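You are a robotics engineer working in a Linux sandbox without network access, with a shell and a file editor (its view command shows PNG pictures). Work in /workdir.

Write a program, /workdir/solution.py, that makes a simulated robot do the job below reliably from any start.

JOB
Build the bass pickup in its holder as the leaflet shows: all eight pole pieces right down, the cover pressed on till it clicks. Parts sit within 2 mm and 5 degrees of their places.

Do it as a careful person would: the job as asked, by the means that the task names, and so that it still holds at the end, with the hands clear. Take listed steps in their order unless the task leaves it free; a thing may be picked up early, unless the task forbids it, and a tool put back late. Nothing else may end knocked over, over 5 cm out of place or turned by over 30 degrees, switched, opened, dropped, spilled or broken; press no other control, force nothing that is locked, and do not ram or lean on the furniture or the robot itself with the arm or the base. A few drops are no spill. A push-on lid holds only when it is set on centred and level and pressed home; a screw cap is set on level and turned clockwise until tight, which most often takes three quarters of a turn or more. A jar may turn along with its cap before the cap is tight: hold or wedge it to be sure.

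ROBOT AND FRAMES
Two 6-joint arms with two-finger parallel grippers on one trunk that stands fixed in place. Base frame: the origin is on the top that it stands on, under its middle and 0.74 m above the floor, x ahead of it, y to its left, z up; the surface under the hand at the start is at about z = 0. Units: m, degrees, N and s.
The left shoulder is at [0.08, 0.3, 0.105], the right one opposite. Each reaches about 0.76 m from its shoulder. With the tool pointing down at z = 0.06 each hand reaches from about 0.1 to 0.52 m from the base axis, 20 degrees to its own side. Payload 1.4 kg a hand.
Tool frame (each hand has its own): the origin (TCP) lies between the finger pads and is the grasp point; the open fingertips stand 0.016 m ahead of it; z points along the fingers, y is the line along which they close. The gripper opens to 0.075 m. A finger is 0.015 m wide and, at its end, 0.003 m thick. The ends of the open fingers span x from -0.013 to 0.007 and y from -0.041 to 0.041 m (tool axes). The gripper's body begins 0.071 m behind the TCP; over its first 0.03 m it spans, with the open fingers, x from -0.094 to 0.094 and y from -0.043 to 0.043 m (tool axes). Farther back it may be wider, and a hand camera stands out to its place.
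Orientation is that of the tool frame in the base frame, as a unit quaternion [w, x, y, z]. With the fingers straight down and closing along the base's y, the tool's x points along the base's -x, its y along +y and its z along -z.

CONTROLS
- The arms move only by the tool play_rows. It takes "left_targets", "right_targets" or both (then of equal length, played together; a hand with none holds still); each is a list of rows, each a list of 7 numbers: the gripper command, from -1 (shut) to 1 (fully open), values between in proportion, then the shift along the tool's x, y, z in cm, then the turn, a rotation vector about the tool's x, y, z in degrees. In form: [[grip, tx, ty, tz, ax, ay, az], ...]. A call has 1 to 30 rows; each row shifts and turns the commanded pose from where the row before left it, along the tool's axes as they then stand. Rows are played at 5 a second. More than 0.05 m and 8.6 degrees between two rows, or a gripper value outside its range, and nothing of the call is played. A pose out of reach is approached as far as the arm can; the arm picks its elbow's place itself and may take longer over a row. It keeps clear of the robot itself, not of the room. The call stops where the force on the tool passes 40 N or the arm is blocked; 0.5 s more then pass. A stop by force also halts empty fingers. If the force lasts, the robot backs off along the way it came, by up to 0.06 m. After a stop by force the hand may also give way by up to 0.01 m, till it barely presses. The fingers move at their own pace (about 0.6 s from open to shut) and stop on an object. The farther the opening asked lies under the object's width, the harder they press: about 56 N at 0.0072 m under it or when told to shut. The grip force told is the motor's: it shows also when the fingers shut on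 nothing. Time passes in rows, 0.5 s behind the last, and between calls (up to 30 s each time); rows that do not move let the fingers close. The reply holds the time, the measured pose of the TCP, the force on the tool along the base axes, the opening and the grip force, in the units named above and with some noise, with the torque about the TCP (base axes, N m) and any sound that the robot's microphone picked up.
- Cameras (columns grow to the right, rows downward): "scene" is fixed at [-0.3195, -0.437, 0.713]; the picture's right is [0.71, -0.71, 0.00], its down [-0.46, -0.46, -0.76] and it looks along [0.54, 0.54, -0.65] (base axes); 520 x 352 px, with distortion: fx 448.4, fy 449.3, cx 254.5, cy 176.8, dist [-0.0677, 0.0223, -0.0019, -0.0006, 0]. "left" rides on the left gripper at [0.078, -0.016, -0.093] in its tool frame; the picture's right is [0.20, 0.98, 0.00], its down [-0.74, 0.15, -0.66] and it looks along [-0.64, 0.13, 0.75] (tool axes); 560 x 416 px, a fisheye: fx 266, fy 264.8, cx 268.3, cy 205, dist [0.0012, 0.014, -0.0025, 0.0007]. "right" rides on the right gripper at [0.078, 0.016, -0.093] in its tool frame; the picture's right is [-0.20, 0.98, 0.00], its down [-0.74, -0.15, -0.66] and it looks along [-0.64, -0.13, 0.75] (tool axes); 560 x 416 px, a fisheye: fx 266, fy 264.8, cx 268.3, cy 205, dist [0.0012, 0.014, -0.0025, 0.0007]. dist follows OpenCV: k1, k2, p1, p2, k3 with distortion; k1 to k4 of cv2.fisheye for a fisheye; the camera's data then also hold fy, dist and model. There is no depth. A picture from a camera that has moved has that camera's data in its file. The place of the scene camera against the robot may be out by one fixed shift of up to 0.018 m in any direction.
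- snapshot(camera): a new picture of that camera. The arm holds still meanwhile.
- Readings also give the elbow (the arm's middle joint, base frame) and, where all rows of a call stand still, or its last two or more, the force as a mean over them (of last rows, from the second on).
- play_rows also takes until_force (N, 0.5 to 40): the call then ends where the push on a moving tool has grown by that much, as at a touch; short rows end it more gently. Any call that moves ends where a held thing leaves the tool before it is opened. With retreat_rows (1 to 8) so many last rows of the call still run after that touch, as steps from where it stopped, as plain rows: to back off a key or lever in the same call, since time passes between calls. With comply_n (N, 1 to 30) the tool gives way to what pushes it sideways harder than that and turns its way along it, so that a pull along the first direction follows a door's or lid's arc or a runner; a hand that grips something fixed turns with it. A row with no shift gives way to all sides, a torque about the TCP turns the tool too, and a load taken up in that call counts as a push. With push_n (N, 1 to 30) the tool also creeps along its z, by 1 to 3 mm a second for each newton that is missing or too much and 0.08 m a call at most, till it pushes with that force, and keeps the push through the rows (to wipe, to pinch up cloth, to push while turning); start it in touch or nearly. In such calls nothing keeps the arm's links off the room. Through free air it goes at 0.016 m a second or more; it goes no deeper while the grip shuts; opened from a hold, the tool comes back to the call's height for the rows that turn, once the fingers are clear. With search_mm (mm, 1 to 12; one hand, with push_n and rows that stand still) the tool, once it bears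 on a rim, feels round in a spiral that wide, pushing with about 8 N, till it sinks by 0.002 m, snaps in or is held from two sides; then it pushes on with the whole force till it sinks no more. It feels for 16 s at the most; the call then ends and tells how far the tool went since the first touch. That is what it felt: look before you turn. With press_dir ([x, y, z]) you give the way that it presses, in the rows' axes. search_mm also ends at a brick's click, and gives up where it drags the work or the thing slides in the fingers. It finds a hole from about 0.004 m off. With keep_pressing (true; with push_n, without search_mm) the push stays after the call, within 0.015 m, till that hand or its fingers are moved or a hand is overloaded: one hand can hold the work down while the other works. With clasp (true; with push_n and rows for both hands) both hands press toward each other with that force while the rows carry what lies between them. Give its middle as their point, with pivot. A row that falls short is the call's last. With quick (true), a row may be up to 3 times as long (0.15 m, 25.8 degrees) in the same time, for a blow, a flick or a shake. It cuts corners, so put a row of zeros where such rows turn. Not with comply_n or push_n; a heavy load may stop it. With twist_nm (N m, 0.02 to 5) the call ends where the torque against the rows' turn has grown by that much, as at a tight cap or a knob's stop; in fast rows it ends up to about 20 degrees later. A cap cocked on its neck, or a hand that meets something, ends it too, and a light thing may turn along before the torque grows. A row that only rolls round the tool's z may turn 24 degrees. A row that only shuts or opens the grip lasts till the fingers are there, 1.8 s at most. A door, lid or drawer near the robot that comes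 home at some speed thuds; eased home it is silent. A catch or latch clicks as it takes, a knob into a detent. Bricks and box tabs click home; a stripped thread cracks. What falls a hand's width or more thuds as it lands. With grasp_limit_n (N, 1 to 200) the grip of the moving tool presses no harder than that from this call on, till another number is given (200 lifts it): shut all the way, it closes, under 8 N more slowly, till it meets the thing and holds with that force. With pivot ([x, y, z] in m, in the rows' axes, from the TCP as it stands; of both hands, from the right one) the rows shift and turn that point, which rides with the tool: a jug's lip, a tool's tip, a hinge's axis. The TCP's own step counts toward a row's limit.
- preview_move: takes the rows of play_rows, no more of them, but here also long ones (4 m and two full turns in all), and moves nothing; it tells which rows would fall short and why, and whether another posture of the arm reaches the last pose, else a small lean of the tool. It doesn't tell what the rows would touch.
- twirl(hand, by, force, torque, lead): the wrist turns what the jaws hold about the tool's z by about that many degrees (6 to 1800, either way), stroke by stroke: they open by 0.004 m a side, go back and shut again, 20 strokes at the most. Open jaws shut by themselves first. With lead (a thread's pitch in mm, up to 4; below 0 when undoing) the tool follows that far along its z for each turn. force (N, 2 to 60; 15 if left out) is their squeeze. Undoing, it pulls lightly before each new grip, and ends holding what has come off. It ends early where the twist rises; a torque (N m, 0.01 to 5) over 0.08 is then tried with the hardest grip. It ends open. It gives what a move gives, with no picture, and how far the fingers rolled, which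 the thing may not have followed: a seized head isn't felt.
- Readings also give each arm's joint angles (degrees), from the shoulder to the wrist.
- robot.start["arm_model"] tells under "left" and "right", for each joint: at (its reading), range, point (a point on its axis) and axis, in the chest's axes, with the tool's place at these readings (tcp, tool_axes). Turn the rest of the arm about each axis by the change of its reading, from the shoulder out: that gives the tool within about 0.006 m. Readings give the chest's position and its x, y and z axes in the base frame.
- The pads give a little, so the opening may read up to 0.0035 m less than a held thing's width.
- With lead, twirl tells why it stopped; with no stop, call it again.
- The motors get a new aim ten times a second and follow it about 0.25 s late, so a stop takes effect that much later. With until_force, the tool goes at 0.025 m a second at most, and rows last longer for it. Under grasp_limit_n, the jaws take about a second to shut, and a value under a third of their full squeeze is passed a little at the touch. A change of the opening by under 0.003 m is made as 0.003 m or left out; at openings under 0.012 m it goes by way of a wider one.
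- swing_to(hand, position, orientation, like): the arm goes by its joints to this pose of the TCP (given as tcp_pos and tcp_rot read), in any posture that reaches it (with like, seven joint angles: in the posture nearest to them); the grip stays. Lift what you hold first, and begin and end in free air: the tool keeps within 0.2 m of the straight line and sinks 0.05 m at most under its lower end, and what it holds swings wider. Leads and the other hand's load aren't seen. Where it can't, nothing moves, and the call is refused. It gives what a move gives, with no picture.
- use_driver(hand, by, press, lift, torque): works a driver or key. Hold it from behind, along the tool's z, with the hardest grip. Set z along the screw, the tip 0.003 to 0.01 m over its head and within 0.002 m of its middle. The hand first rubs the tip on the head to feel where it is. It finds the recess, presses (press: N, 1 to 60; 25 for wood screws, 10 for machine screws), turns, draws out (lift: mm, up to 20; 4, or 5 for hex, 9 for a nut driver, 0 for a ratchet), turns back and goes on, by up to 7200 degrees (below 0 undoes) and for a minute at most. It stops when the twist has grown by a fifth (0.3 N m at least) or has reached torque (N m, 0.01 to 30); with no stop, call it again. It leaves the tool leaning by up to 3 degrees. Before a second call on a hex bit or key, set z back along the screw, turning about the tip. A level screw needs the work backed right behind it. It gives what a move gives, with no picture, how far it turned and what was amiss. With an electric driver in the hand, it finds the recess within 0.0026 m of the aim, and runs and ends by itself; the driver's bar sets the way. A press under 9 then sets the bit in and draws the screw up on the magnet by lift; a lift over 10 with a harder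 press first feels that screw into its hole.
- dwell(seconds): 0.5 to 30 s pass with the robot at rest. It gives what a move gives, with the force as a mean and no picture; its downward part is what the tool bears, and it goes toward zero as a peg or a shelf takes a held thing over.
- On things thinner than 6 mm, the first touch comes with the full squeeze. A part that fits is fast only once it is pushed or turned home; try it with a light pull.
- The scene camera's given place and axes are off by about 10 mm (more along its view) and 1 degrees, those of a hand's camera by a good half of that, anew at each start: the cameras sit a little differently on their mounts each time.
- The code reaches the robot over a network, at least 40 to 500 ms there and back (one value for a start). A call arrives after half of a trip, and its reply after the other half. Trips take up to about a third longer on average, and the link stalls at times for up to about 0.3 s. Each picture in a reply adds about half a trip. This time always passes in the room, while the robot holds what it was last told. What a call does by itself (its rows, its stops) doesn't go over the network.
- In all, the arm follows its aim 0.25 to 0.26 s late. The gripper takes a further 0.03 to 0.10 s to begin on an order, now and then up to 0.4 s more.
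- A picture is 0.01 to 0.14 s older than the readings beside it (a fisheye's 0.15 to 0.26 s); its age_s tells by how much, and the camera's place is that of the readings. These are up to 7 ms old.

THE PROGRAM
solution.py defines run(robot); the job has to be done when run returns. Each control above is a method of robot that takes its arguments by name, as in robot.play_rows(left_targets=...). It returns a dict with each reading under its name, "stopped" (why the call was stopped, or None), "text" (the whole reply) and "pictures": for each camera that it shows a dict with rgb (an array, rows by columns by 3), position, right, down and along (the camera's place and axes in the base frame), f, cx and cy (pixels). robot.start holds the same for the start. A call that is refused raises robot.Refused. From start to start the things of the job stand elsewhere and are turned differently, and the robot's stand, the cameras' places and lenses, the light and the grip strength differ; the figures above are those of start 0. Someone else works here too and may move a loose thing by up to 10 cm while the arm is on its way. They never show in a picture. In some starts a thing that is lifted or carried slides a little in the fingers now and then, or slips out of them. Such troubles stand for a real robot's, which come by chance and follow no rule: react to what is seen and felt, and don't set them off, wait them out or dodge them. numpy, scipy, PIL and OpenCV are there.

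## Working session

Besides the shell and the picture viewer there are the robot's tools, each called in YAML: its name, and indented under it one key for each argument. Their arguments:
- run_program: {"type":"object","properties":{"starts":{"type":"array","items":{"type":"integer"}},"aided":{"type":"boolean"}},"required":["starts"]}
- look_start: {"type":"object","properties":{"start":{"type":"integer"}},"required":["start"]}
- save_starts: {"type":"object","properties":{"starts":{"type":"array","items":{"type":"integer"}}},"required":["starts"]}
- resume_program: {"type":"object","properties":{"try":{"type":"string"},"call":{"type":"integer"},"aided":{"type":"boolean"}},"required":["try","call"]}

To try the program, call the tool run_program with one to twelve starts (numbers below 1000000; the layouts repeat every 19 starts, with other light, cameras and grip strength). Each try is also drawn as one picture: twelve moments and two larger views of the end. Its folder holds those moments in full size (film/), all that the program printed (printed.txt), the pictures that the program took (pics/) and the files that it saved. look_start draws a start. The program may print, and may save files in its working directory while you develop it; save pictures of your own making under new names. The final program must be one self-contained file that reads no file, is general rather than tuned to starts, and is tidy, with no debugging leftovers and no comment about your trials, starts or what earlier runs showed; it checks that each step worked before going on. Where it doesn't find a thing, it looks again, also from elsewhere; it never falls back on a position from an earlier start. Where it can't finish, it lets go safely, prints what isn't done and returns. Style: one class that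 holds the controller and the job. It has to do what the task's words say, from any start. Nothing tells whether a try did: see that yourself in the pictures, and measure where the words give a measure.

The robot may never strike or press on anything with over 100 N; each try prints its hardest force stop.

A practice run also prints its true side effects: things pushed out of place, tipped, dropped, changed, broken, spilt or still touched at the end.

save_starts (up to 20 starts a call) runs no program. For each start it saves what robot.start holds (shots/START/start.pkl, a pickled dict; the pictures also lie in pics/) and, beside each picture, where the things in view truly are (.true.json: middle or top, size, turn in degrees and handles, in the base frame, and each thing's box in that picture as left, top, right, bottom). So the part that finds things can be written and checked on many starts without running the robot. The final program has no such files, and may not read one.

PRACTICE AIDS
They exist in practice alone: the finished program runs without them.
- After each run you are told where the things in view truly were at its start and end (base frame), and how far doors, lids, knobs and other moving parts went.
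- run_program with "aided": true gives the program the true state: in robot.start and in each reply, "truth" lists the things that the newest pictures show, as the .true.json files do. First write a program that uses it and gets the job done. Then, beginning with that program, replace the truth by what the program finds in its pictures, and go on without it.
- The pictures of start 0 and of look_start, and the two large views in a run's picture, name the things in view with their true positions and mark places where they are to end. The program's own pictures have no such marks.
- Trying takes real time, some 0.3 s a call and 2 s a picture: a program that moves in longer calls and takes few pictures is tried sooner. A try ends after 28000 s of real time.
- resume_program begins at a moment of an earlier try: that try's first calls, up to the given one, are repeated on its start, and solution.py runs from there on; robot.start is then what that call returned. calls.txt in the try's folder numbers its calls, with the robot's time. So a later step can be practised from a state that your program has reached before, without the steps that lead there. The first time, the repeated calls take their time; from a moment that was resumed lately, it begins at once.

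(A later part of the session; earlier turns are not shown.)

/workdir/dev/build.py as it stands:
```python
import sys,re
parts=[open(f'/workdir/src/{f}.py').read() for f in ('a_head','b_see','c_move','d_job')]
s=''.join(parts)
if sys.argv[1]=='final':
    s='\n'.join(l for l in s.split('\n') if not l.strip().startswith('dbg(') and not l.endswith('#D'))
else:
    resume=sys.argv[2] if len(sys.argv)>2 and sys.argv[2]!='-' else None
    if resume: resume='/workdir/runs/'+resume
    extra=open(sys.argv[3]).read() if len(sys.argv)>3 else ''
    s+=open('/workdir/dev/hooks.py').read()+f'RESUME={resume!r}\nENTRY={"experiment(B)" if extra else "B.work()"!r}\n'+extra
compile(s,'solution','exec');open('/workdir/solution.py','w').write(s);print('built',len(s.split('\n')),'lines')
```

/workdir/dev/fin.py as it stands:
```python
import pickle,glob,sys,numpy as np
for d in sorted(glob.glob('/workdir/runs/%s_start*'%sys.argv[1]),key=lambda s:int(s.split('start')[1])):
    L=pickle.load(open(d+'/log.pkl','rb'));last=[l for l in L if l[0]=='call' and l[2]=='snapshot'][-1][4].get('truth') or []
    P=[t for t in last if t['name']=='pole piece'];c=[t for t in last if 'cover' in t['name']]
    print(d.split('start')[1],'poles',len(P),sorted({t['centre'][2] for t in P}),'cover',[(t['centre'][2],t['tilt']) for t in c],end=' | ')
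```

```bash
cd /workdir; ls; ls runs | tail -5; python3 dev/stat.py 034 | tail -40; python3 dev/fin.py 034 | tail -20
```

```text
dev
pics
runs
shots
solution.py
src
start0
tmp
034_start119
034_start131
034_start132
034_start136
034_start137
112 plaL coiL coiL polL polLT(0.7) polL polL polLT(0.5) polL polL polR covL@21  32.836 pics 58
113 plaR coiR coiL polR<102 an arm was held off its course> polR{103  right hand out of reach, appr}<106 a move was cut short> polR polR polR polR polR polR polR polRx2 covR@17  36.490 pics 58
114 plaL coiL coiL polLT(0.1) polL polL polL polR polR polR polR covR@21  35.127 pics 57
115 plaL coiL{45  stopped in row 8 (left hand):}<46 slip> coiL coiL polLT(0.0) polR polR polRT(0.2) polL polR<210 the pole is gone> polR polR polL covR<278 the cover is gone> !!278LOST ['cover'] covR@21  40.104 pics 65
116 plaL coiL coiL polL polR polR polR polR polR polR polR covR@21  31.115 pics 56
117 plaL coiL coiL polLT(0.7) polLT(0.6) polLT(0.8) polLT(0.7) polL polL polL polL covL@21  39.303 pics 65
118 plaL coiL coiL polL !!105LOST ['pole'] polL polL polR polL polL polL polL covL@17  41.277 pics 61
119 plaLx2 coiL coiL<86 a coil set down> coiL polLT(0.4) polL polL polL polL polL polL polR covR@21  41.021 pics 60
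131 plaL coiL coiL<67 the coil is gone> coiL polL polL polL polL polL polL polL polR covLx3@21  32.471 pics 59
132 plaR<23 the plate is gone> plaL coiL coiR polR polR polR polR polR polR polR polR covR@21  34.251 pics 58
136 plaL coiL coiL polL polLT(0.7) !!121LOST ['pole'] polL polL polL polL polL polL covL@21  39.921 pics 62
137 plaL{26  stopped in row 10 (left hand)}<27 slip> plaL<32 the plate is gone> 
    F 41 plate 0.770 [274.77 230.47 7.71] tilt 7 err [-1.23 -2.53 -5.29] true tilt 10 plaL coiL coiL polL polL polL polL{167  stopped in row 8 (left hand):}<168 slip> 
    F177 pole 0.602 [338.2 -61. 20.94] tilt 5 err [ 0.2 -0. -1.06] true tilt 0 polR<200 a pole set down> polL polL polL polL polL covL@21  63.600 pics 70
112 poles 8 [0.036] cover [(0.034, 0)] | 113 poles 8 [0.036] cover [(0.034, 0)] | 114 poles 8 [0.036] cover [(0.034, 0)] | 115 poles 8 [0.036] cover [(0.034, 0)] | 116 poles 8 [0.036] cover [(0.034, 0)] | 117 poles 8 [0.036] cover [(0.034, 0)] | 118 poles 8 [0.036] cover [(0.034, 0)] | 119 poles 8 [0.036] cover [(0.034, 0)] | 131 poles 8 [0.036] cover [(0.034, 0)] | 132 poles 8 [0.036] cover [(0.034, 0)] | 136 poles 8 [0.036] cover [(0.034, 0)] | 137 poles 8 [0.036] cover [(0.034, 0)] | 
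```

```bash
cd /workdir; cp -r src tmp/src_034; python3 dev/build.py final; python3 dev/lint.py; wc solution.py; sed -n 1,520p solution.py
```

```text
built 1980 lines
unused method __init__
unused global run
attrs never read set()
undefined set()
lines 1980 long []
[]
  1979  13062 107561 solution.py
"""Builds the bass pickup in its holder: baseplate, two coils, eight pole pieces, cover.

The arms are soft and their readings are off, so everything is steered by the hand cameras.
One Kalman filter holds the arms' errors, the cameras' mounts and the pose of every thing; it
is fed by fitting each thing's edges to the pictures.  Lengths are in metres and angles in
radians unless they are written with MM or DEG.  A thing's frame lies in the middle of its
foot, with x along its long side.
"""
from itertools import chain, combinations, islice, product
from types import SimpleNamespace as Record

import cv2
import numpy as np
from scipy.ndimage import gaussian_filter1d
from scipy.spatial.distance import cdist
from scipy.spatial.transform import Rotation

MM, DEG = 0.001, np.pi / 180
QUADRANTS = np.array([(1, 1), (-1, 1), (1, -1), (-1, -1)])


# ---------------------------------------------------------------- rigid motions

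def turn(axis, angle):
    """Rotation matrix about the x (0), y (1) or z (2) axis."""
    i, j = (axis + 1) % 3, (axis + 2) % 3
    matrix = np.eye(3)
    matrix[i, i] = matrix[j, j] = np.cos(angle)
    matrix[j, i] = np.sin(angle)
    matrix[i, j] = -matrix[j, i]
    return matrix


def frame(position=(0, 0, 0), axes=np.eye(3)):
    pose = np.eye(4)
    pose[:3, :3], pose[:3, 3] = axes, position
    return pose


def level(x, y, z, yaw):
    return frame((x, y, z), turn(2, yaw))


def inverse(pose):
    return frame(-pose[:3, :3].T @ pose[:3, 3], pose[:3, :3].T)


def moved(pose, points):
    return points @ pose[:3, :3].T + pose[:3, 3]


def from_twist(twist):
    return frame(twist[:3], cv2.Rodrigues(np.array(twist[3:], float))[0])


def to_twist(pose):
    return np.r_[pose[:3, 3], Rotation.from_matrix(pose[:3, :3]).as_rotvec()]


def yaw_of(pose):
    return np.arctan2(pose[1, 0], pose[0, 0])


def raised(pose, height):
    return frame((0, 0, height)) @ pose


def spread(shift, angle):
    """Standard deviations of a twist, given in millimetres and degrees."""
    return np.r_[np.ones(3) * shift * MM, np.ones(3) * angle * DEG]


# ---------------------------------------------------------------- the arms

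DOWN = np.diag([-1.0, 1.0, -1.0])
UPPER_ARM, FOREARM, WRIST = 0.264, np.array([0.245, 0, 0.06]), 0.074
HAND = np.array([0.044, 0, 0.1663])
JOINT_LOW = np.array([-148, -88, -88, -178, -88, -118]) * DEG
JOINT_HIGH = np.array([148, 118, 85, -2, 88, 118]) * DEG
FRICTION = np.array([[0.5, 1.12, 0.95, 1.25, 0.9, 0.78],        # how far a joint trails its command, forward
                     [0.5, 1.55, 1.2, 1.25, 0.9, 0.78]]) * DEG   # and backward
HOLD = np.array([0.3, 0.2, 0.2, 0.4, 0.4, 0.4]) * DEG            # a lead that takes up the play and moves nothing
SCATTER = np.array([0.09, 0.15, 0.2, 0.12, 0.1, 0.1]) * DEG      # how finely a joint can be set
BACKLASH = np.array([0.21, 0.05, 0.03, 0.15, 0.11, 0.11]) * DEG
STIFFNESS = np.array([80.0, 80.0, 80.0, 10.0, 10.0, 10.0])       # N m per radian
SHOULDER = np.eye(6)[1]
RUN_UP, SHOULDER_STEP = 0.65 * DEG, 1.3 * DEG      # a shorter step may not break a joint loose
SHOULDER_SWEEP = 5 * DEG                           # the longest way down that is left to the shoulder alone
ROW_UNITS = spread(10, 1)
FULL_OPENING, TRAVEL_HEIGHT, HOVER = 0.075, 0.095, 0.0055

# An arm's part of the filter's state: errors of its joints, of its stand, its hand and its camera.
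OFFSET, PLAY, SAG, DRIFT, FOOT, PALM, MOUNT = (np.arange(6) + 6 * k for k in range(7))
DRIFT_SIZE = np.array([0.05, 0.05, 0.05, 0.07, 0.07, 0.06]) * DEG
ARM_MEAN = np.r_[np.zeros(6), BACKLASH, np.array([0, -0.1, -0.42, -0.3, -0.3, 0]) * DEG, np.zeros(6),
                 spread(0, (0, -1, 0)), spread((-1.6, 0, -1), 0), np.zeros(6)]
ARM_SPREAD = np.r_[np.array([0.4, 0.3, 0.3, 2.2, 1.5, 2.2]) * DEG, np.full(6, 0.05 * DEG),
                   np.array([0, 0.04, 0.1, 0.3, 0.5, 0]) * DEG, DRIFT_SIZE,
                   spread(40, (0.2, 0.25, 0.1)), spread((0.6, 0.6, 1.0), 0.2), spread((5, 4, 6), 0.5)]


def forward(base, joints):
    axes = turn(2, joints[0])
    position = base + axes[:, 0] * 0.02
    for angle, link in zip(joints[1:4], ((0, 0, UPPER_ARM), FOREARM, (0, 0, -WRIST))):
        axes = axes @ turn(1, angle)
        position = position + axes @ link
    axes = axes @ turn(0, joints[4]) @ turn(2, joints[5]) @ DOWN
    return frame(position + axes @ HAND, axes)


def backward(base, pose):
    """Joint angles for a tool pose; None if it is out of reach."""
    wrist = pose[:3, 3] - pose[:3, :3] @ HAND - base
    swing = np.arctan2(wrist[1], wrist[0])
    axes = turn(2, -swing) @ pose[:3, :3] @ DOWN
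    pitch = np.arctan2(axes[0, 2], axes[2, 2])
    out = np.hypot(wrist[0], wrist[1]) - 0.02 + WRIST * np.sin(pitch)
    up = wrist[2] + WRIST * np.cos(pitch)
    fore = np.linalg.norm(FOREARM)
    cosine = (out ** 2 + up ** 2 - UPPER_ARM ** 2 - fore ** 2) / (2 * UPPER_ARM * fore)
    if abs(cosine) > 1:
        return None
    bend = np.arccos(cosine)
    shoulder = np.arctan2(out, up) - np.arctan2(fore * np.sin(bend), UPPER_ARM + fore * cosine)
    elbow = bend - np.arctan2(FOREARM[0], FOREARM[2])
    return np.array([swing, shoulder, elbow, pitch - shoulder - elbow,
                     -np.arcsin(axes[1, 2]), np.arctan2(axes[1, 0], axes[1, 1])])


def pose_to_ask(base, joints):
    """The robot stops short of stretching its elbow; asking for this pose makes up for that."""
    bend = joints[2] + np.arctan2(FOREARM[0], FOREARM[2])
    shortfall = min(0.085 / np.sin(bend / 2) ** 2, 1.8) - 0.15
    return forward(base, joints - shortfall * DEG * np.array([0, -0.5, 1, -0.5, 0, 0]))


def jacobian(base, joints):
    """Shift and turn of the tool, in base axes, per radian of each joint."""
    pose = forward(base, joints)
    columns = []
    for step in np.eye(6) * 1e-6:
        other = forward(base, joints + step)
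        spin = other[:3, :3] @ pose[:3, :3].T
        columns.append(np.r_[other[:3, 3] - pose[:3, 3], spin[2, 1], spin[0, 2], spin[1, 0]])
    return np.array(columns).T * 1e6


def gravity_load(base, joints):
    """Rough measure of the weight that each joint bears."""
    motion = jacobian(base, joints)
    hand = forward(base, joints)[:3, :3] @ (-0.044, 0, -0.13)
    load = motion[2] + np.cross(hand, (0, 0, 1)) @ motion[3:]
    load[1] -= 0.2 * np.sin(joints[1])
    return 10 * load


def joint_margin(joints):
    return -np.pi if joints is None else min((joints - JOINT_LOW).min(), (JOINT_HIGH - joints).min())


def hand_pose(position, yaw=0.0, lean=0.0):
    """Tool pointing down, facing along yaw, its fingers leaning forward by lean."""
    return frame(position, turn(2, yaw) @ turn(1, -lean) @ DOWN)


# ---------------------------------------------------------------- edge models
# A model is a table of edge samples.  Each has a point, a tangent, an outward direction, the
# side from which it is seen (1 from outside, -1 from inside, 0 always) and colour weights
# under which the inside is the brighter (all zero: any change of colour will do), and a weight.

POINT, TANGENT, OUTWARD, SIDE, COLOUR, WEIGHT = slice(0, 3), slice(3, 6), slice(6, 9), 9, slice(10, 13), 13
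WARM, BRIGHT, ANY = np.array([1.0, 0, -1.0]), np.array([0.4, 0.45, 0.15]), np.zeros(3)
YELLOW, CREAM = np.array([0.5, 0.5, -1.0]), np.array([0.55, 0.45, 0])
DARK, BROWN, LIT = np.array([-0.1, -0.3, -0.6]), np.array([0.3, 0, -1.0]), np.array([0.2, 0.2, 0.8])


def samples(points, tangents, outward, side, colour):
    table = np.ones((len(points), 14))
    table[:, POINT], table[:, TANGENT], table[:, OUTWARD] = np.array(points) * MM, tangents, outward
    table[:, SIDE], table[:, COLOUR] = side, colour
    return table


def flat_edges(points, outward, z, side, colour):
    """Level edges, given for one quadrant and mirrored into all four."""
    points = (QUADRANTS[:, None] * points).reshape(-1, 2)
    outward = (QUADRANTS[:, None] * outward).reshape(-1, 2)
    outward = np.c_[outward, np.zeros(len(points))]
    return samples(np.c_[points, np.full(len(points), z)], np.cross((0, 0, 1), outward), outward, side, colour)


def straight(start, end, z, count, side, colour):
    along = np.subtract(end, start) / np.linalg.norm(np.subtract(end, start))
    points = np.linspace(start + 1.2 * along, end - 1.2 * along, count)
    return flat_edges(points, np.tile((along[1], -along[0]), (count, 1)), z, side, colour)


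def arc(centre, radius, z, count, side, colour, sweep=360):
    angles = (np.arange(count) + 0.5) * sweep * DEG / count
    outward = np.c_[np.cos(angles), np.sin(angles)]
    return flat_edges(centre + radius * outward, outward, z, side, colour)


def outline(a, b, radius, z, side, colour):
    """A rounded rectangle of half sizes a and b."""
    parts = [straight((a - radius, b), (0, b), z, round((a - radius) / 3.5), side, colour)]
    if b - radius > 4:
        parts.append(straight((a, 0), (a, b - radius), z, round((b - radius) / 3), side, colour))
    if radius:
        parts.append(arc((a - radius, b - radius), radius, z, round(radius / 1.7), side, colour, 90))
    return np.vstack(parts)


def doubtful(edges):
    edges[:, WEIGHT] = 0.05
    return edges


def board_edges(a, b, height):
    return np.vstack([outline(a, b, 0, height, -1, WARM), outline(a, b, 0, height, 1, LIT), outline(a, b, 0, 0, 1, BROWN)])


def nest_edges(z_notch, z_rim, side):
    return np.vstack([straight((27.9, 21), (0, 21), z_notch, 8, side, -WARM),
                      straight((27.9, 27.9), (27.9, 21), z_notch, 3, side, -WARM),
                      straight((53.55, 30.9), (27.9, 30.9), z_rim, 8, side, -WARM),
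                      straight((53.55, 0), (53.55, 30.9), z_rim, 10, side, -WARM)])


def post_edges(eye, x, y, radius, heights, colour):
    """The two flanks of an upright round post, as they are seen from eye."""
    flank = np.cross((0, 0, 1), eye / MM - (x, y, 0))
    flank /= np.linalg.norm(flank) + 1e-12
    return np.vstack([samples([(x, y, z) + radius * outward for z in heights], (0, 0, 1), outward, 0, colour)
                      for outward in (flank, -flank)])


FINGER_OUTER = np.array([(7, 2.95, 16), (7.2, 7.7, -11.5), (7.4, 22.8, -48)])
FINGER_INNER = np.array([(7, 0, 16), (-4.5, 0, 16), (-20.4, 0.13, -2.4), (-40.3, 1.7, -23.7), (-56.6, 2.75, -41.8)])


def finger_edges(opening):
    """Outline of both fingers in the tool frame; the inner edges show only when they are wide apart."""
    runs = [(*FINGER_OUTER[:2], 8, (0, 1, 0)), (*FINGER_OUTER[1:], 12, (0, 1, 0)),
            (FINGER_INNER[0], FINGER_OUTER[0], 1, (0, 0, 1))]
    if opening > 0.045:
        runs += [(*FINGER_INNER[k:k + 2], count, (0, -1, 0)) for k, count in enumerate((2, 6, 6, 5))]
    table = []
    for start, end, count, outward in runs:
        share = (np.arange(count) + 1) / (count + 1)
        points = start + np.outer(share, end - start) + (0, opening / 2 / MM, 0)
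        for mirror in np.array([(1, 1, 1), (1, -1, 1)]):
            table.append(samples(points * mirror, (end - start) * mirror / np.linalg.norm(end - start),
                                 outward * mirror, 0, DARK))
    return np.vstack(table)


def box(a, b, z0, z1, x0=None):
    return np.array([(-a if x0 is None else x0, -b, z0), (a, b, z1)]) * MM


def kind(count, size, rests, edges, colour, boxes=(), posts=()):
    """count: how many there are; size: half length, half width, height; rests: heights it is found at."""
    return Record(count=count, size=np.array(size) * MM, rests=np.array(rests) * MM, colour=colour,
                  edges=np.vstack(edges), boxes=list(boxes), posts=posts)


KINDS = {
    "holder": kind(1, (84.3, 49.5, 12), [0], [
        board_edges(84.3, 49.5, 12),
        nest_edges(12, 12, 1), nest_edges(21.9, 25.35, -1), arc((72.7, 37.9), 4.15, 12.3, 10, 0, -WARM)], "wood",
        [box(53.55, 21, 12, 21.9), box(53.55, 30.9, 12, 24.4, 27.9), box(-27.9, 30.9, 12, 24.4, -53.55)]),
    "block": kind(1, (72.5, 39.8, 11), [0], [
        board_edges(72.5, 39.8, 11),
        *[arc((x, 22), 5.4, 11, 8, 0, (-1, 0, 0.5)) for x in (18, 54)]], "wood"),
    "coil": kind(2, (44.85, 11.05, 14), [0], [
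        outline(44.85, 11.05, 9.15, 14, -1, CREAM), outline(44.85, 11.05, 9.15, 13.5, 1, CREAM),
        *[arc((x, 0), 4.92, 14, 8, 0, -BRIGHT, 180) for x in (9.5, 28.5)],
        arc((40.45, 0), 1.7, 14, 3, 0, -BRIGHT, 180)], "cream"),
    "cover": kind(1, (48.6, 26.65, 18), [0], [
        outline(48.2, 26.25, 4.9, 18, -1, DARK), outline(48.6, 26.65, 5.3, 0, 1, DARK),
        *[arc((x, 12), 5.37, 18.1, 10, 0, ANY) for x in (9.5, 28.5)]], "black"),
    "plate": kind(1, (48.85, 26.55, 2.6), [18, 0], [
        outline(48.85, 26.55, 4.9, 2.6, -1, YELLOW),
        *[doubtful(outline(48.85, 26.55, 4.9, z, 1, YELLOW)) for z in (0, 2.6)]], "brass",
        posts=[(x, y, 1.3, (3.5, 5, 6.5, 8), -BRIGHT) for x, y in QUADRANTS * (40.45, 12)]),
    "pole": kind(8, (4.75, 4.75, 21), [0], [arc((0, 0), 4.7, 20.4, 4, 0, ANY, 90), arc((0, 0), 4.7, 0.9, 3, 1, ANY, 90)], "steel",
                 posts=[(0, 0, 4.75, np.linspace(1.5, 19.5, 9), ANY)]),
}
BLOCK_HOLES = np.array([(x, y, 4) for x in (-54, -18, 18, 54) for y in (-22, 22)]) * MM
POLE_RANGE = 0.3      # beyond this a pole is too small to be told
MIDDLE = np.dstack([*np.mgrid[0.08:0.48:0.005, -0.4:0.4:0.005], np.zeros((80, 160))])      # where a part may be set down
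LEAFLET_LENGTH, LEAFLET_HEIGHT, LEAFLET_LEAN = 0.42, 0.27, 20 * DEG
GROUND = np.dstack([*np.mgrid[0.3:0.72:0.004, -0.56:0.56:0.004], np.zeros((105, 280))])      # where the leaflet may stand


# ---------------------------------------------------------------- gripping and keeping clear

def handling(grip_line, entry, caught, depth, turns, miss, tilt, yaw):
    """grip_line: height of the fingertips over the part's foot; entry: height over its seat at which it first
    touches; caught: how far it is in, from there, when it cannot miss any more; depth: how far the hand leads it
    in; turns: in how many ways it fits; then the misses that will do."""
    return Record(grip_line=grip_line * MM, entry=entry * MM, caught=caught * MM, depth=depth * MM,
                  turns=np.arange(turns) * 2 * np.pi / turns, tolerance=spread(miss, (tilt, tilt, yaw)))


HANDLING = {"plate": handling(-7, 3.5, 2.3, 3.5, 2, 0.6, 1.2, 0.7), "coil": handling(2, 7.4, 1.8, 3, 2, 0.45, 1.2, 0.55),
            "pole": handling(9.5, 14, 3, 8, 24, 0.5, 1.5, 25), "cover": handling(4.5, 14.1, 5, 11, 2, 0.6, 1.2, 0.7)}
HALF_TURNS, ANY_TURN = HANDLING["plate"].turns, HANDLING["pole"].turns
AIM_OFFSETS = 2.2 * np.array([(0, 0, 0), (0, 0, 0), (1, 0, 0), (-1, 0, 0), (0, 1, 0), (0, -1, 0)])      # in misses that will do
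COIL_ROLL, COIL_LINE = 12 * DEG, 7.5 * MM      # no finger fits between the coils: the second is held high and leans away
PINS_AT, PINS_WIDTH, PINS_LINE, PINS_TOP = np.array([40.45, 26.6, 3, 10]) * MM      # the pair of pins at an end of the plate
SEATING_PUSH, CLICK_PUSHES = 8, (13, 17, 21, 25, 29, 32)
TIP_GIVE = 0.001      # how far the fingertips yield under the seating push
LEANS = np.array([5, 10, 0, 15, -5, 20, -10, 25, -16, 30, -22, 35, -28, -34]) * DEG
RESCUE_LEANS = np.array([0, 10, -10, 20, -20, 30, -30, 38, -38]) * DEG
RESCUE_LINES = np.array([-8, -6, -4, -2.5, -0.7]) * MM      # heights of the fingertips over a fallen part's middle
STEEPEST = np.array([38, 12]) * DEG      # how far a hand can lean over the table, and how much more to its side
RECOVERIES = 10
PINCH = np.array([0, 0, 0.012])      # the point between the pads that a part is held at
FINGERTIP = np.array([0, 0, 0.016])
NEST_FLOOR, ROW, PITCH = 0.0219, 0.012, 0.019
# The robot's own mast and the stands of its arms: each has a place, heights and the radii there.
COLUMNS = [((0, 0), (0.065, 0.075, 0.125, 0.135), (0.05, 0.035, 0.035, 0.02)),
           *[((0.06, y), (0.06, 0.08, 0.13, 0.15, 0.17), (0.048, 0.062, 0.062, 0.05, 0)) for y in (0.3, -0.3)]]
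REST_SIZE = np.array([0.06, 0.02, 0.018])

# Views of the left hand, mirrored for the right one: x, y, z, then yaw and lean in degrees.
SURVEY = [(0.33, 0.29, 0.12, 0, 0), (0.24, 0.25, 0.14, -90, 0), (0.17, 0.10, 0.12, -100, 0), (0.32, 0.06, 0.12, -45, 10)]
MORE_VIEWS = [(0.38, 0.17, 0.11, -20, 10), (0.38, 0.38, 0.11, 30, 10), (0.24, 0.43, 0.12, 60, 0), (0.26, 0.16, 0.11, 10, 0),
              (0.25, 0.02, 0.11, -110, 5), (0.35, 0.22, 0.11, -110, 0), (0.19, 0.30, 0.12, -30, 0), (0.30, 0.42, 0.12, 90, 0)]


def lookout(side, x, y, z, yaw, lean):
    return hand_pose((x, y * side, z), yaw * DEG * side, lean * DEG)


def opening_for(width):
    """How wide the fingers go round a part."""
    return min(FULL_OPENING, 1.15 * width + 0.0135)


def grip_pose(line, lean):
    """The tool's pose in the frame of a part, with its fingertips at the height line."""
    tips = 0.004 * np.cos(lean) + max(0.007 * np.sin(lean), -0.0045 * np.sin(lean))
    return hand_pose((0, 0, line + tips), 0, lean) @ frame(-PINCH)


def ways_across(name, pose):
    """Upright frames in a fallen part's middle whose y axis runs across it, each with the part's width there."""
    size = KINDS[name].size
    first = np.arctan2(pose[2, 1], pose[2, 0]) if name == "pole" else 0
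    ways = [(pose[:3, :3] @ turn(2, first + spin)[:, 1], 2 * size[1]) for spin in HANDLING[name].turns[::2] if spin < 3.1]
    for across, width in ways + [(pose[:3, 2], size[2])] * (name == "coil"):
        if abs(across[2]) < (0.3 if name == "pole" else 0.71):
            along = np.cross(across, (0, 0, 1)) / np.hypot(*across[:2])
            yield frame(moved(pose, size * (0, 0, 0.5)), np.c_[along, across, np.cross(along, across)]), width


def overlean(grip):
    """By how much a hand with this grip would lean too far if the part stood upright."""
    return max(0, np.arccos(min(1, abs(grip[2, 2]))) - STEEPEST[0] - STEEPEST[1] * abs(grip[2, 1]))


def righted(name, grip, hand):
    """The pose, on the table, in which a gripped part comes nearest to upright; hand holds points in the tool frame."""
    if grip[2, 2] > 0:
        flip = frame(KINDS[name].size * (0, 0, 1), turn(0, np.pi))
        return righted(name, flip @ grip, hand) @ flip
    axis = np.cross((0, 0, 1), grip[:3, 2])
    pose = from_twist(np.r_[0, 0, 0, overlean(grip) * axis / (np.linalg.norm(axis) + 1e-9)])
    return raised(pose, -min(moved(pose, body_points(name))[:, 2].min(), moved(pose @ grip, hand)[:, 2].min() - 0.0002))


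def hand_points(side, opening):
    """Points on the fingers, the gripper's body, its camera and the wrist, in the tool frame."""
    points = [(x, y, z) for x in np.linspace(-94, 20, 6) for y in (-44, -20, 0, 20, 44) for z in (-69, -105)]
    points += [(x, y - 16 * side, z) for x in (45, 70, 94) for y in (-16, 0, 16) for z in (-76, -115)]
    points += [(108, -16 * side, -98)]
    points += [(45 * np.cos(a) - 44, 45 * np.sin(a), z) for a in np.arange(8) * 45 * DEG for z in (-150, -200, -250)]
    for z in (16, 12, 8, 3, -3, -10, -18, -28, -40, -55):
        far = np.interp(-z, -FINGER_INNER[1:, 2], FINGER_INNER[1:, 0])
        thick = np.interp(-z, -FINGER_OUTER[:, 2], FINGER_OUTER[:, 1])
        points += [(x, mirror * (opening / 2 / MM + y), z) for x in np.linspace(far, 7, 3 + round(-far / 7))
                   for y in (0, thick) for mirror in (1, -1)]
    return np.array(points) * MM


def body_points(name):
    a, b, height = KINDS[name].size
    return np.array([(x, y, z) for x in np.linspace(-a, a, 2 + round(a / 0.006))
                     for y in np.linspace(-b, b, 2 + round(b / 0.006)) for z in (0, height)])


def robot_distance(points):
    return np.min([np.linalg.norm(points[:, :2] - place, axis=1) - np.interp(points[:, 2], heights, radii)
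                   for place, heights, radii in COLUMNS], axis=0)


def box_distance(points, bounds):
    beyond = np.maximum(bounds[0] - points, points - bounds[1])
    return np.linalg.norm(beyond.clip(0), axis=1) + beyond.max(1).clip(None, 0)


# ---------------------------------------------------------------- pictures

def project(lens, points):
    """Pixels of points given in a fisheye camera's frame."""
    off_axis = np.hypot(points[..., 0], points[..., 1]) + 1e-12
    angle = np.arctan2(off_axis, points[..., 2])
    scale = angle * np.polyval([*lens["dist"][::-1], 1], angle * angle) / off_axis
    return np.stack([lens["f"] * scale * points[..., 0] + lens["cx"],
                     lens["fy"] * scale * points[..., 1] + lens["cy"]], -1)


def camera_pose(picture):
    left, _, right = np.linalg.svd(np.array([picture["right"], picture["down"], picture["along"]]).T)
    return frame(picture["position"], left @ right)


def pick_pixels(image, pixels, mode=cv2.INTER_LINEAR):
    pixels = pixels.astype(np.float32)
    return cv2.remap(image, pixels[..., 0], pixels[..., 1], mode)


def hidden(points, eye, bounds, slack=0.0004):
    """Which points a box hides from the eye."""
    rays = eye - points + 1e-12
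    near, far = (bounds[0] + slack - points) / rays, (bounds[1] - slack - points) / rays
    return np.maximum(np.minimum(near, far).max(1), 0) < np.minimum(np.maximum(near, far).min(1), 1)


def edge_pixels(lens, pose, edges):
    """Pixel, tangent and outward normal of each edge sample."""
    points = edges[:, POINT]
    pixels = project(lens, moved(pose, points))
    along = project(lens, moved(pose, points + 1e-4 * edges[:, TANGENT])) - pixels
    outward = project(lens, moved(pose, points + 1e-4 * edges[:, OUTWARD])) - pixels
    along /= np.linalg.norm(along, axis=1, keepdims=True) + 1e-12
    normals = along[:, ::-1] * (1, -1)
    return pixels, along, normals * np.where((normals * outward).sum(1) < 0, -1, 1)[:, None]


def edge_motion(lens, pose, points, normals):
    """Pixels that each sample moves along its normal per unit of a twist of its thing."""
    pixels = project(lens, moved(pose, points))
    shift = np.stack([((project(lens, moved(pose, points + step)) - pixels) * normals).sum(1)
                      for step in np.eye(3) * 1e-6], 1) * 1e6
    return np.c_[shift, np.cross(points, shift)]


def find_edges(shot, pose, edges, reach):
    """The likeliest edge within reach pixels of each sample: its pixel, normal and strength."""
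    pixels, along, normals = edge_pixels(shot.lens, pose, edges)
    steps = np.arange(-reach - 3, reach + 3.01, 0.5)
    scan = pixels[:, None] + steps[:, None] * normals[:, None]
    profile = sum(pick_pixels(shot.light, scan + k * along[:, None], cv2.INTER_CUBIC) for k in (-0.8, 0, 0.8)) / 3
    change = -2 * gaussian_filter1d(profile, 1.6, axis=1, order=1)
    weights = edges[:, None, COLOUR]
    slope = np.where(weights.any(2), (change * weights).sum(2), np.linalg.norm(change, axis=2) / np.sqrt(3))
    peaks = np.zeros(slope.shape, bool)
    peaks[:, 6:-6] = (slope[:, 6:-6] >= slope[:, 5:-7]) & (slope[:, 6:-6] > slope[:, 7:-5])
    merit = np.where(peaks, slope * np.exp(-0.5 * (steps / (1.1 * reach)) ** 2), 0)
    rows, best = np.arange(len(edges)), merit.argmax(1).clip(1)
    before, top, after = (slope[rows, best + k] for k in (-1, 0, 1))
    offset = steps[best] + (0.25 * (before - after) / np.minimum(before - 2 * top + after, -1e-9)).clip(-0.5, 0.5)
    brightness = profile[rows, best].mean(1) + 1
    strength = np.where(merit[rows, best] > 0, top / (np.minimum(0.7, 0.17 * np.sqrt(brightness.clip(1))) + 0.02 * brightness), 0)
    return pixels + offset[:, None] * normals, normals, strength, np.tanh(4 * change[rows, best].mean(1) / brightness)


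def fit_edges(shot, pose, edges, prior):
    """Fits a model to a picture, starting from pose with the covariance prior.

    A seventh unknown lets the bright side of all edges swell.  Gives the pose in the camera's
    frame, the edges' information matrix and remaining pull there, and the share of the samples
    that found their edge."""
    points, weights = edges[:, POINT], edges[:, WEIGHT]
    motion = edge_motion(shot.lens, pose, points, edge_pixels(shot.lens, pose, edges)[2])
    doubt = np.sqrt(np.percentile(((motion @ prior) * motion).sum(1), 80))
    stiffness, guess = np.diag([0.0] * 6 + [0.25 ** -2]), np.zeros(7)
    stiffness[:6, :6] = np.linalg.inv(prior)
    for reach in [r for r in (12, 8, 5) if r < 4 * doubt] + [3, 2, 1.5]:
        current = pose @ from_twist(guess[:6])
        found, normals, strength, swell = find_edges(shot, current, edges, reach)
        trust = ramp(strength, 0.75, 2.25)
        motion = np.c_[edge_motion(shot.lens, current, points, normals), swell]
        for scale in max(reach / 4, 0.4) * np.array([2.5, 1.5, 1, 1, 1]):
            pixels = project(shot.lens, moved(pose @ from_twist(guess[:6]), points))
            miss = ((found - pixels) * normals).sum(1) - swell * guess[6]
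            weighted = motion.T * weights * trust / (scale ** 2 + miss ** 2) * min(1, 60 / weights.sum())
            information, pull = weighted @ motion, weighted @ miss
            step = np.linalg.solve(information + stiffness, pull - stiffness @ guess)
            guess = guess + step
    pull = pull - information @ step
    coupling = information[:6, 6] / (information[6, 6] + stiffness[6, 6])
    found = (abs(miss) < 0.7) * trust
    return Record(pose=pose @ from_twist(guess[:6]), information=information[:6, :6] - np.outer(coupling, information[6, :6]),
                  pull=pull[:6], edges=edges, found=found, match=np.average(found, weights=weights))


def surprise(pose, covariance, fit):
    """Squared distance of a fit from the expected pose, in standard deviations."""
    miss = to_twist(inverse(pose) @ fit.pose)
    return miss @ np.linalg.solve(covariance, miss)


def ends_found(fit, length):
    """For each end of a long thing: 1 if its edge was found, -1 if it was not, 0 if it is out of view."""
    ends = [fit.found[sign * fit.edges[:, 0] > length - 0.003] for sign in (1, -1)]
    return np.array([0 if len(end) < 4 else 1 if end.mean() > 0.3 or fit.match > 0.92 else -1 for end in ends])


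def ramp(values, start, end):
    return np.clip((values - start) / (end - start), 0, 1)


def colour_map(tint, colour):
    """How much each pixel looks like a material; tint is the log colour against the table's."""
```

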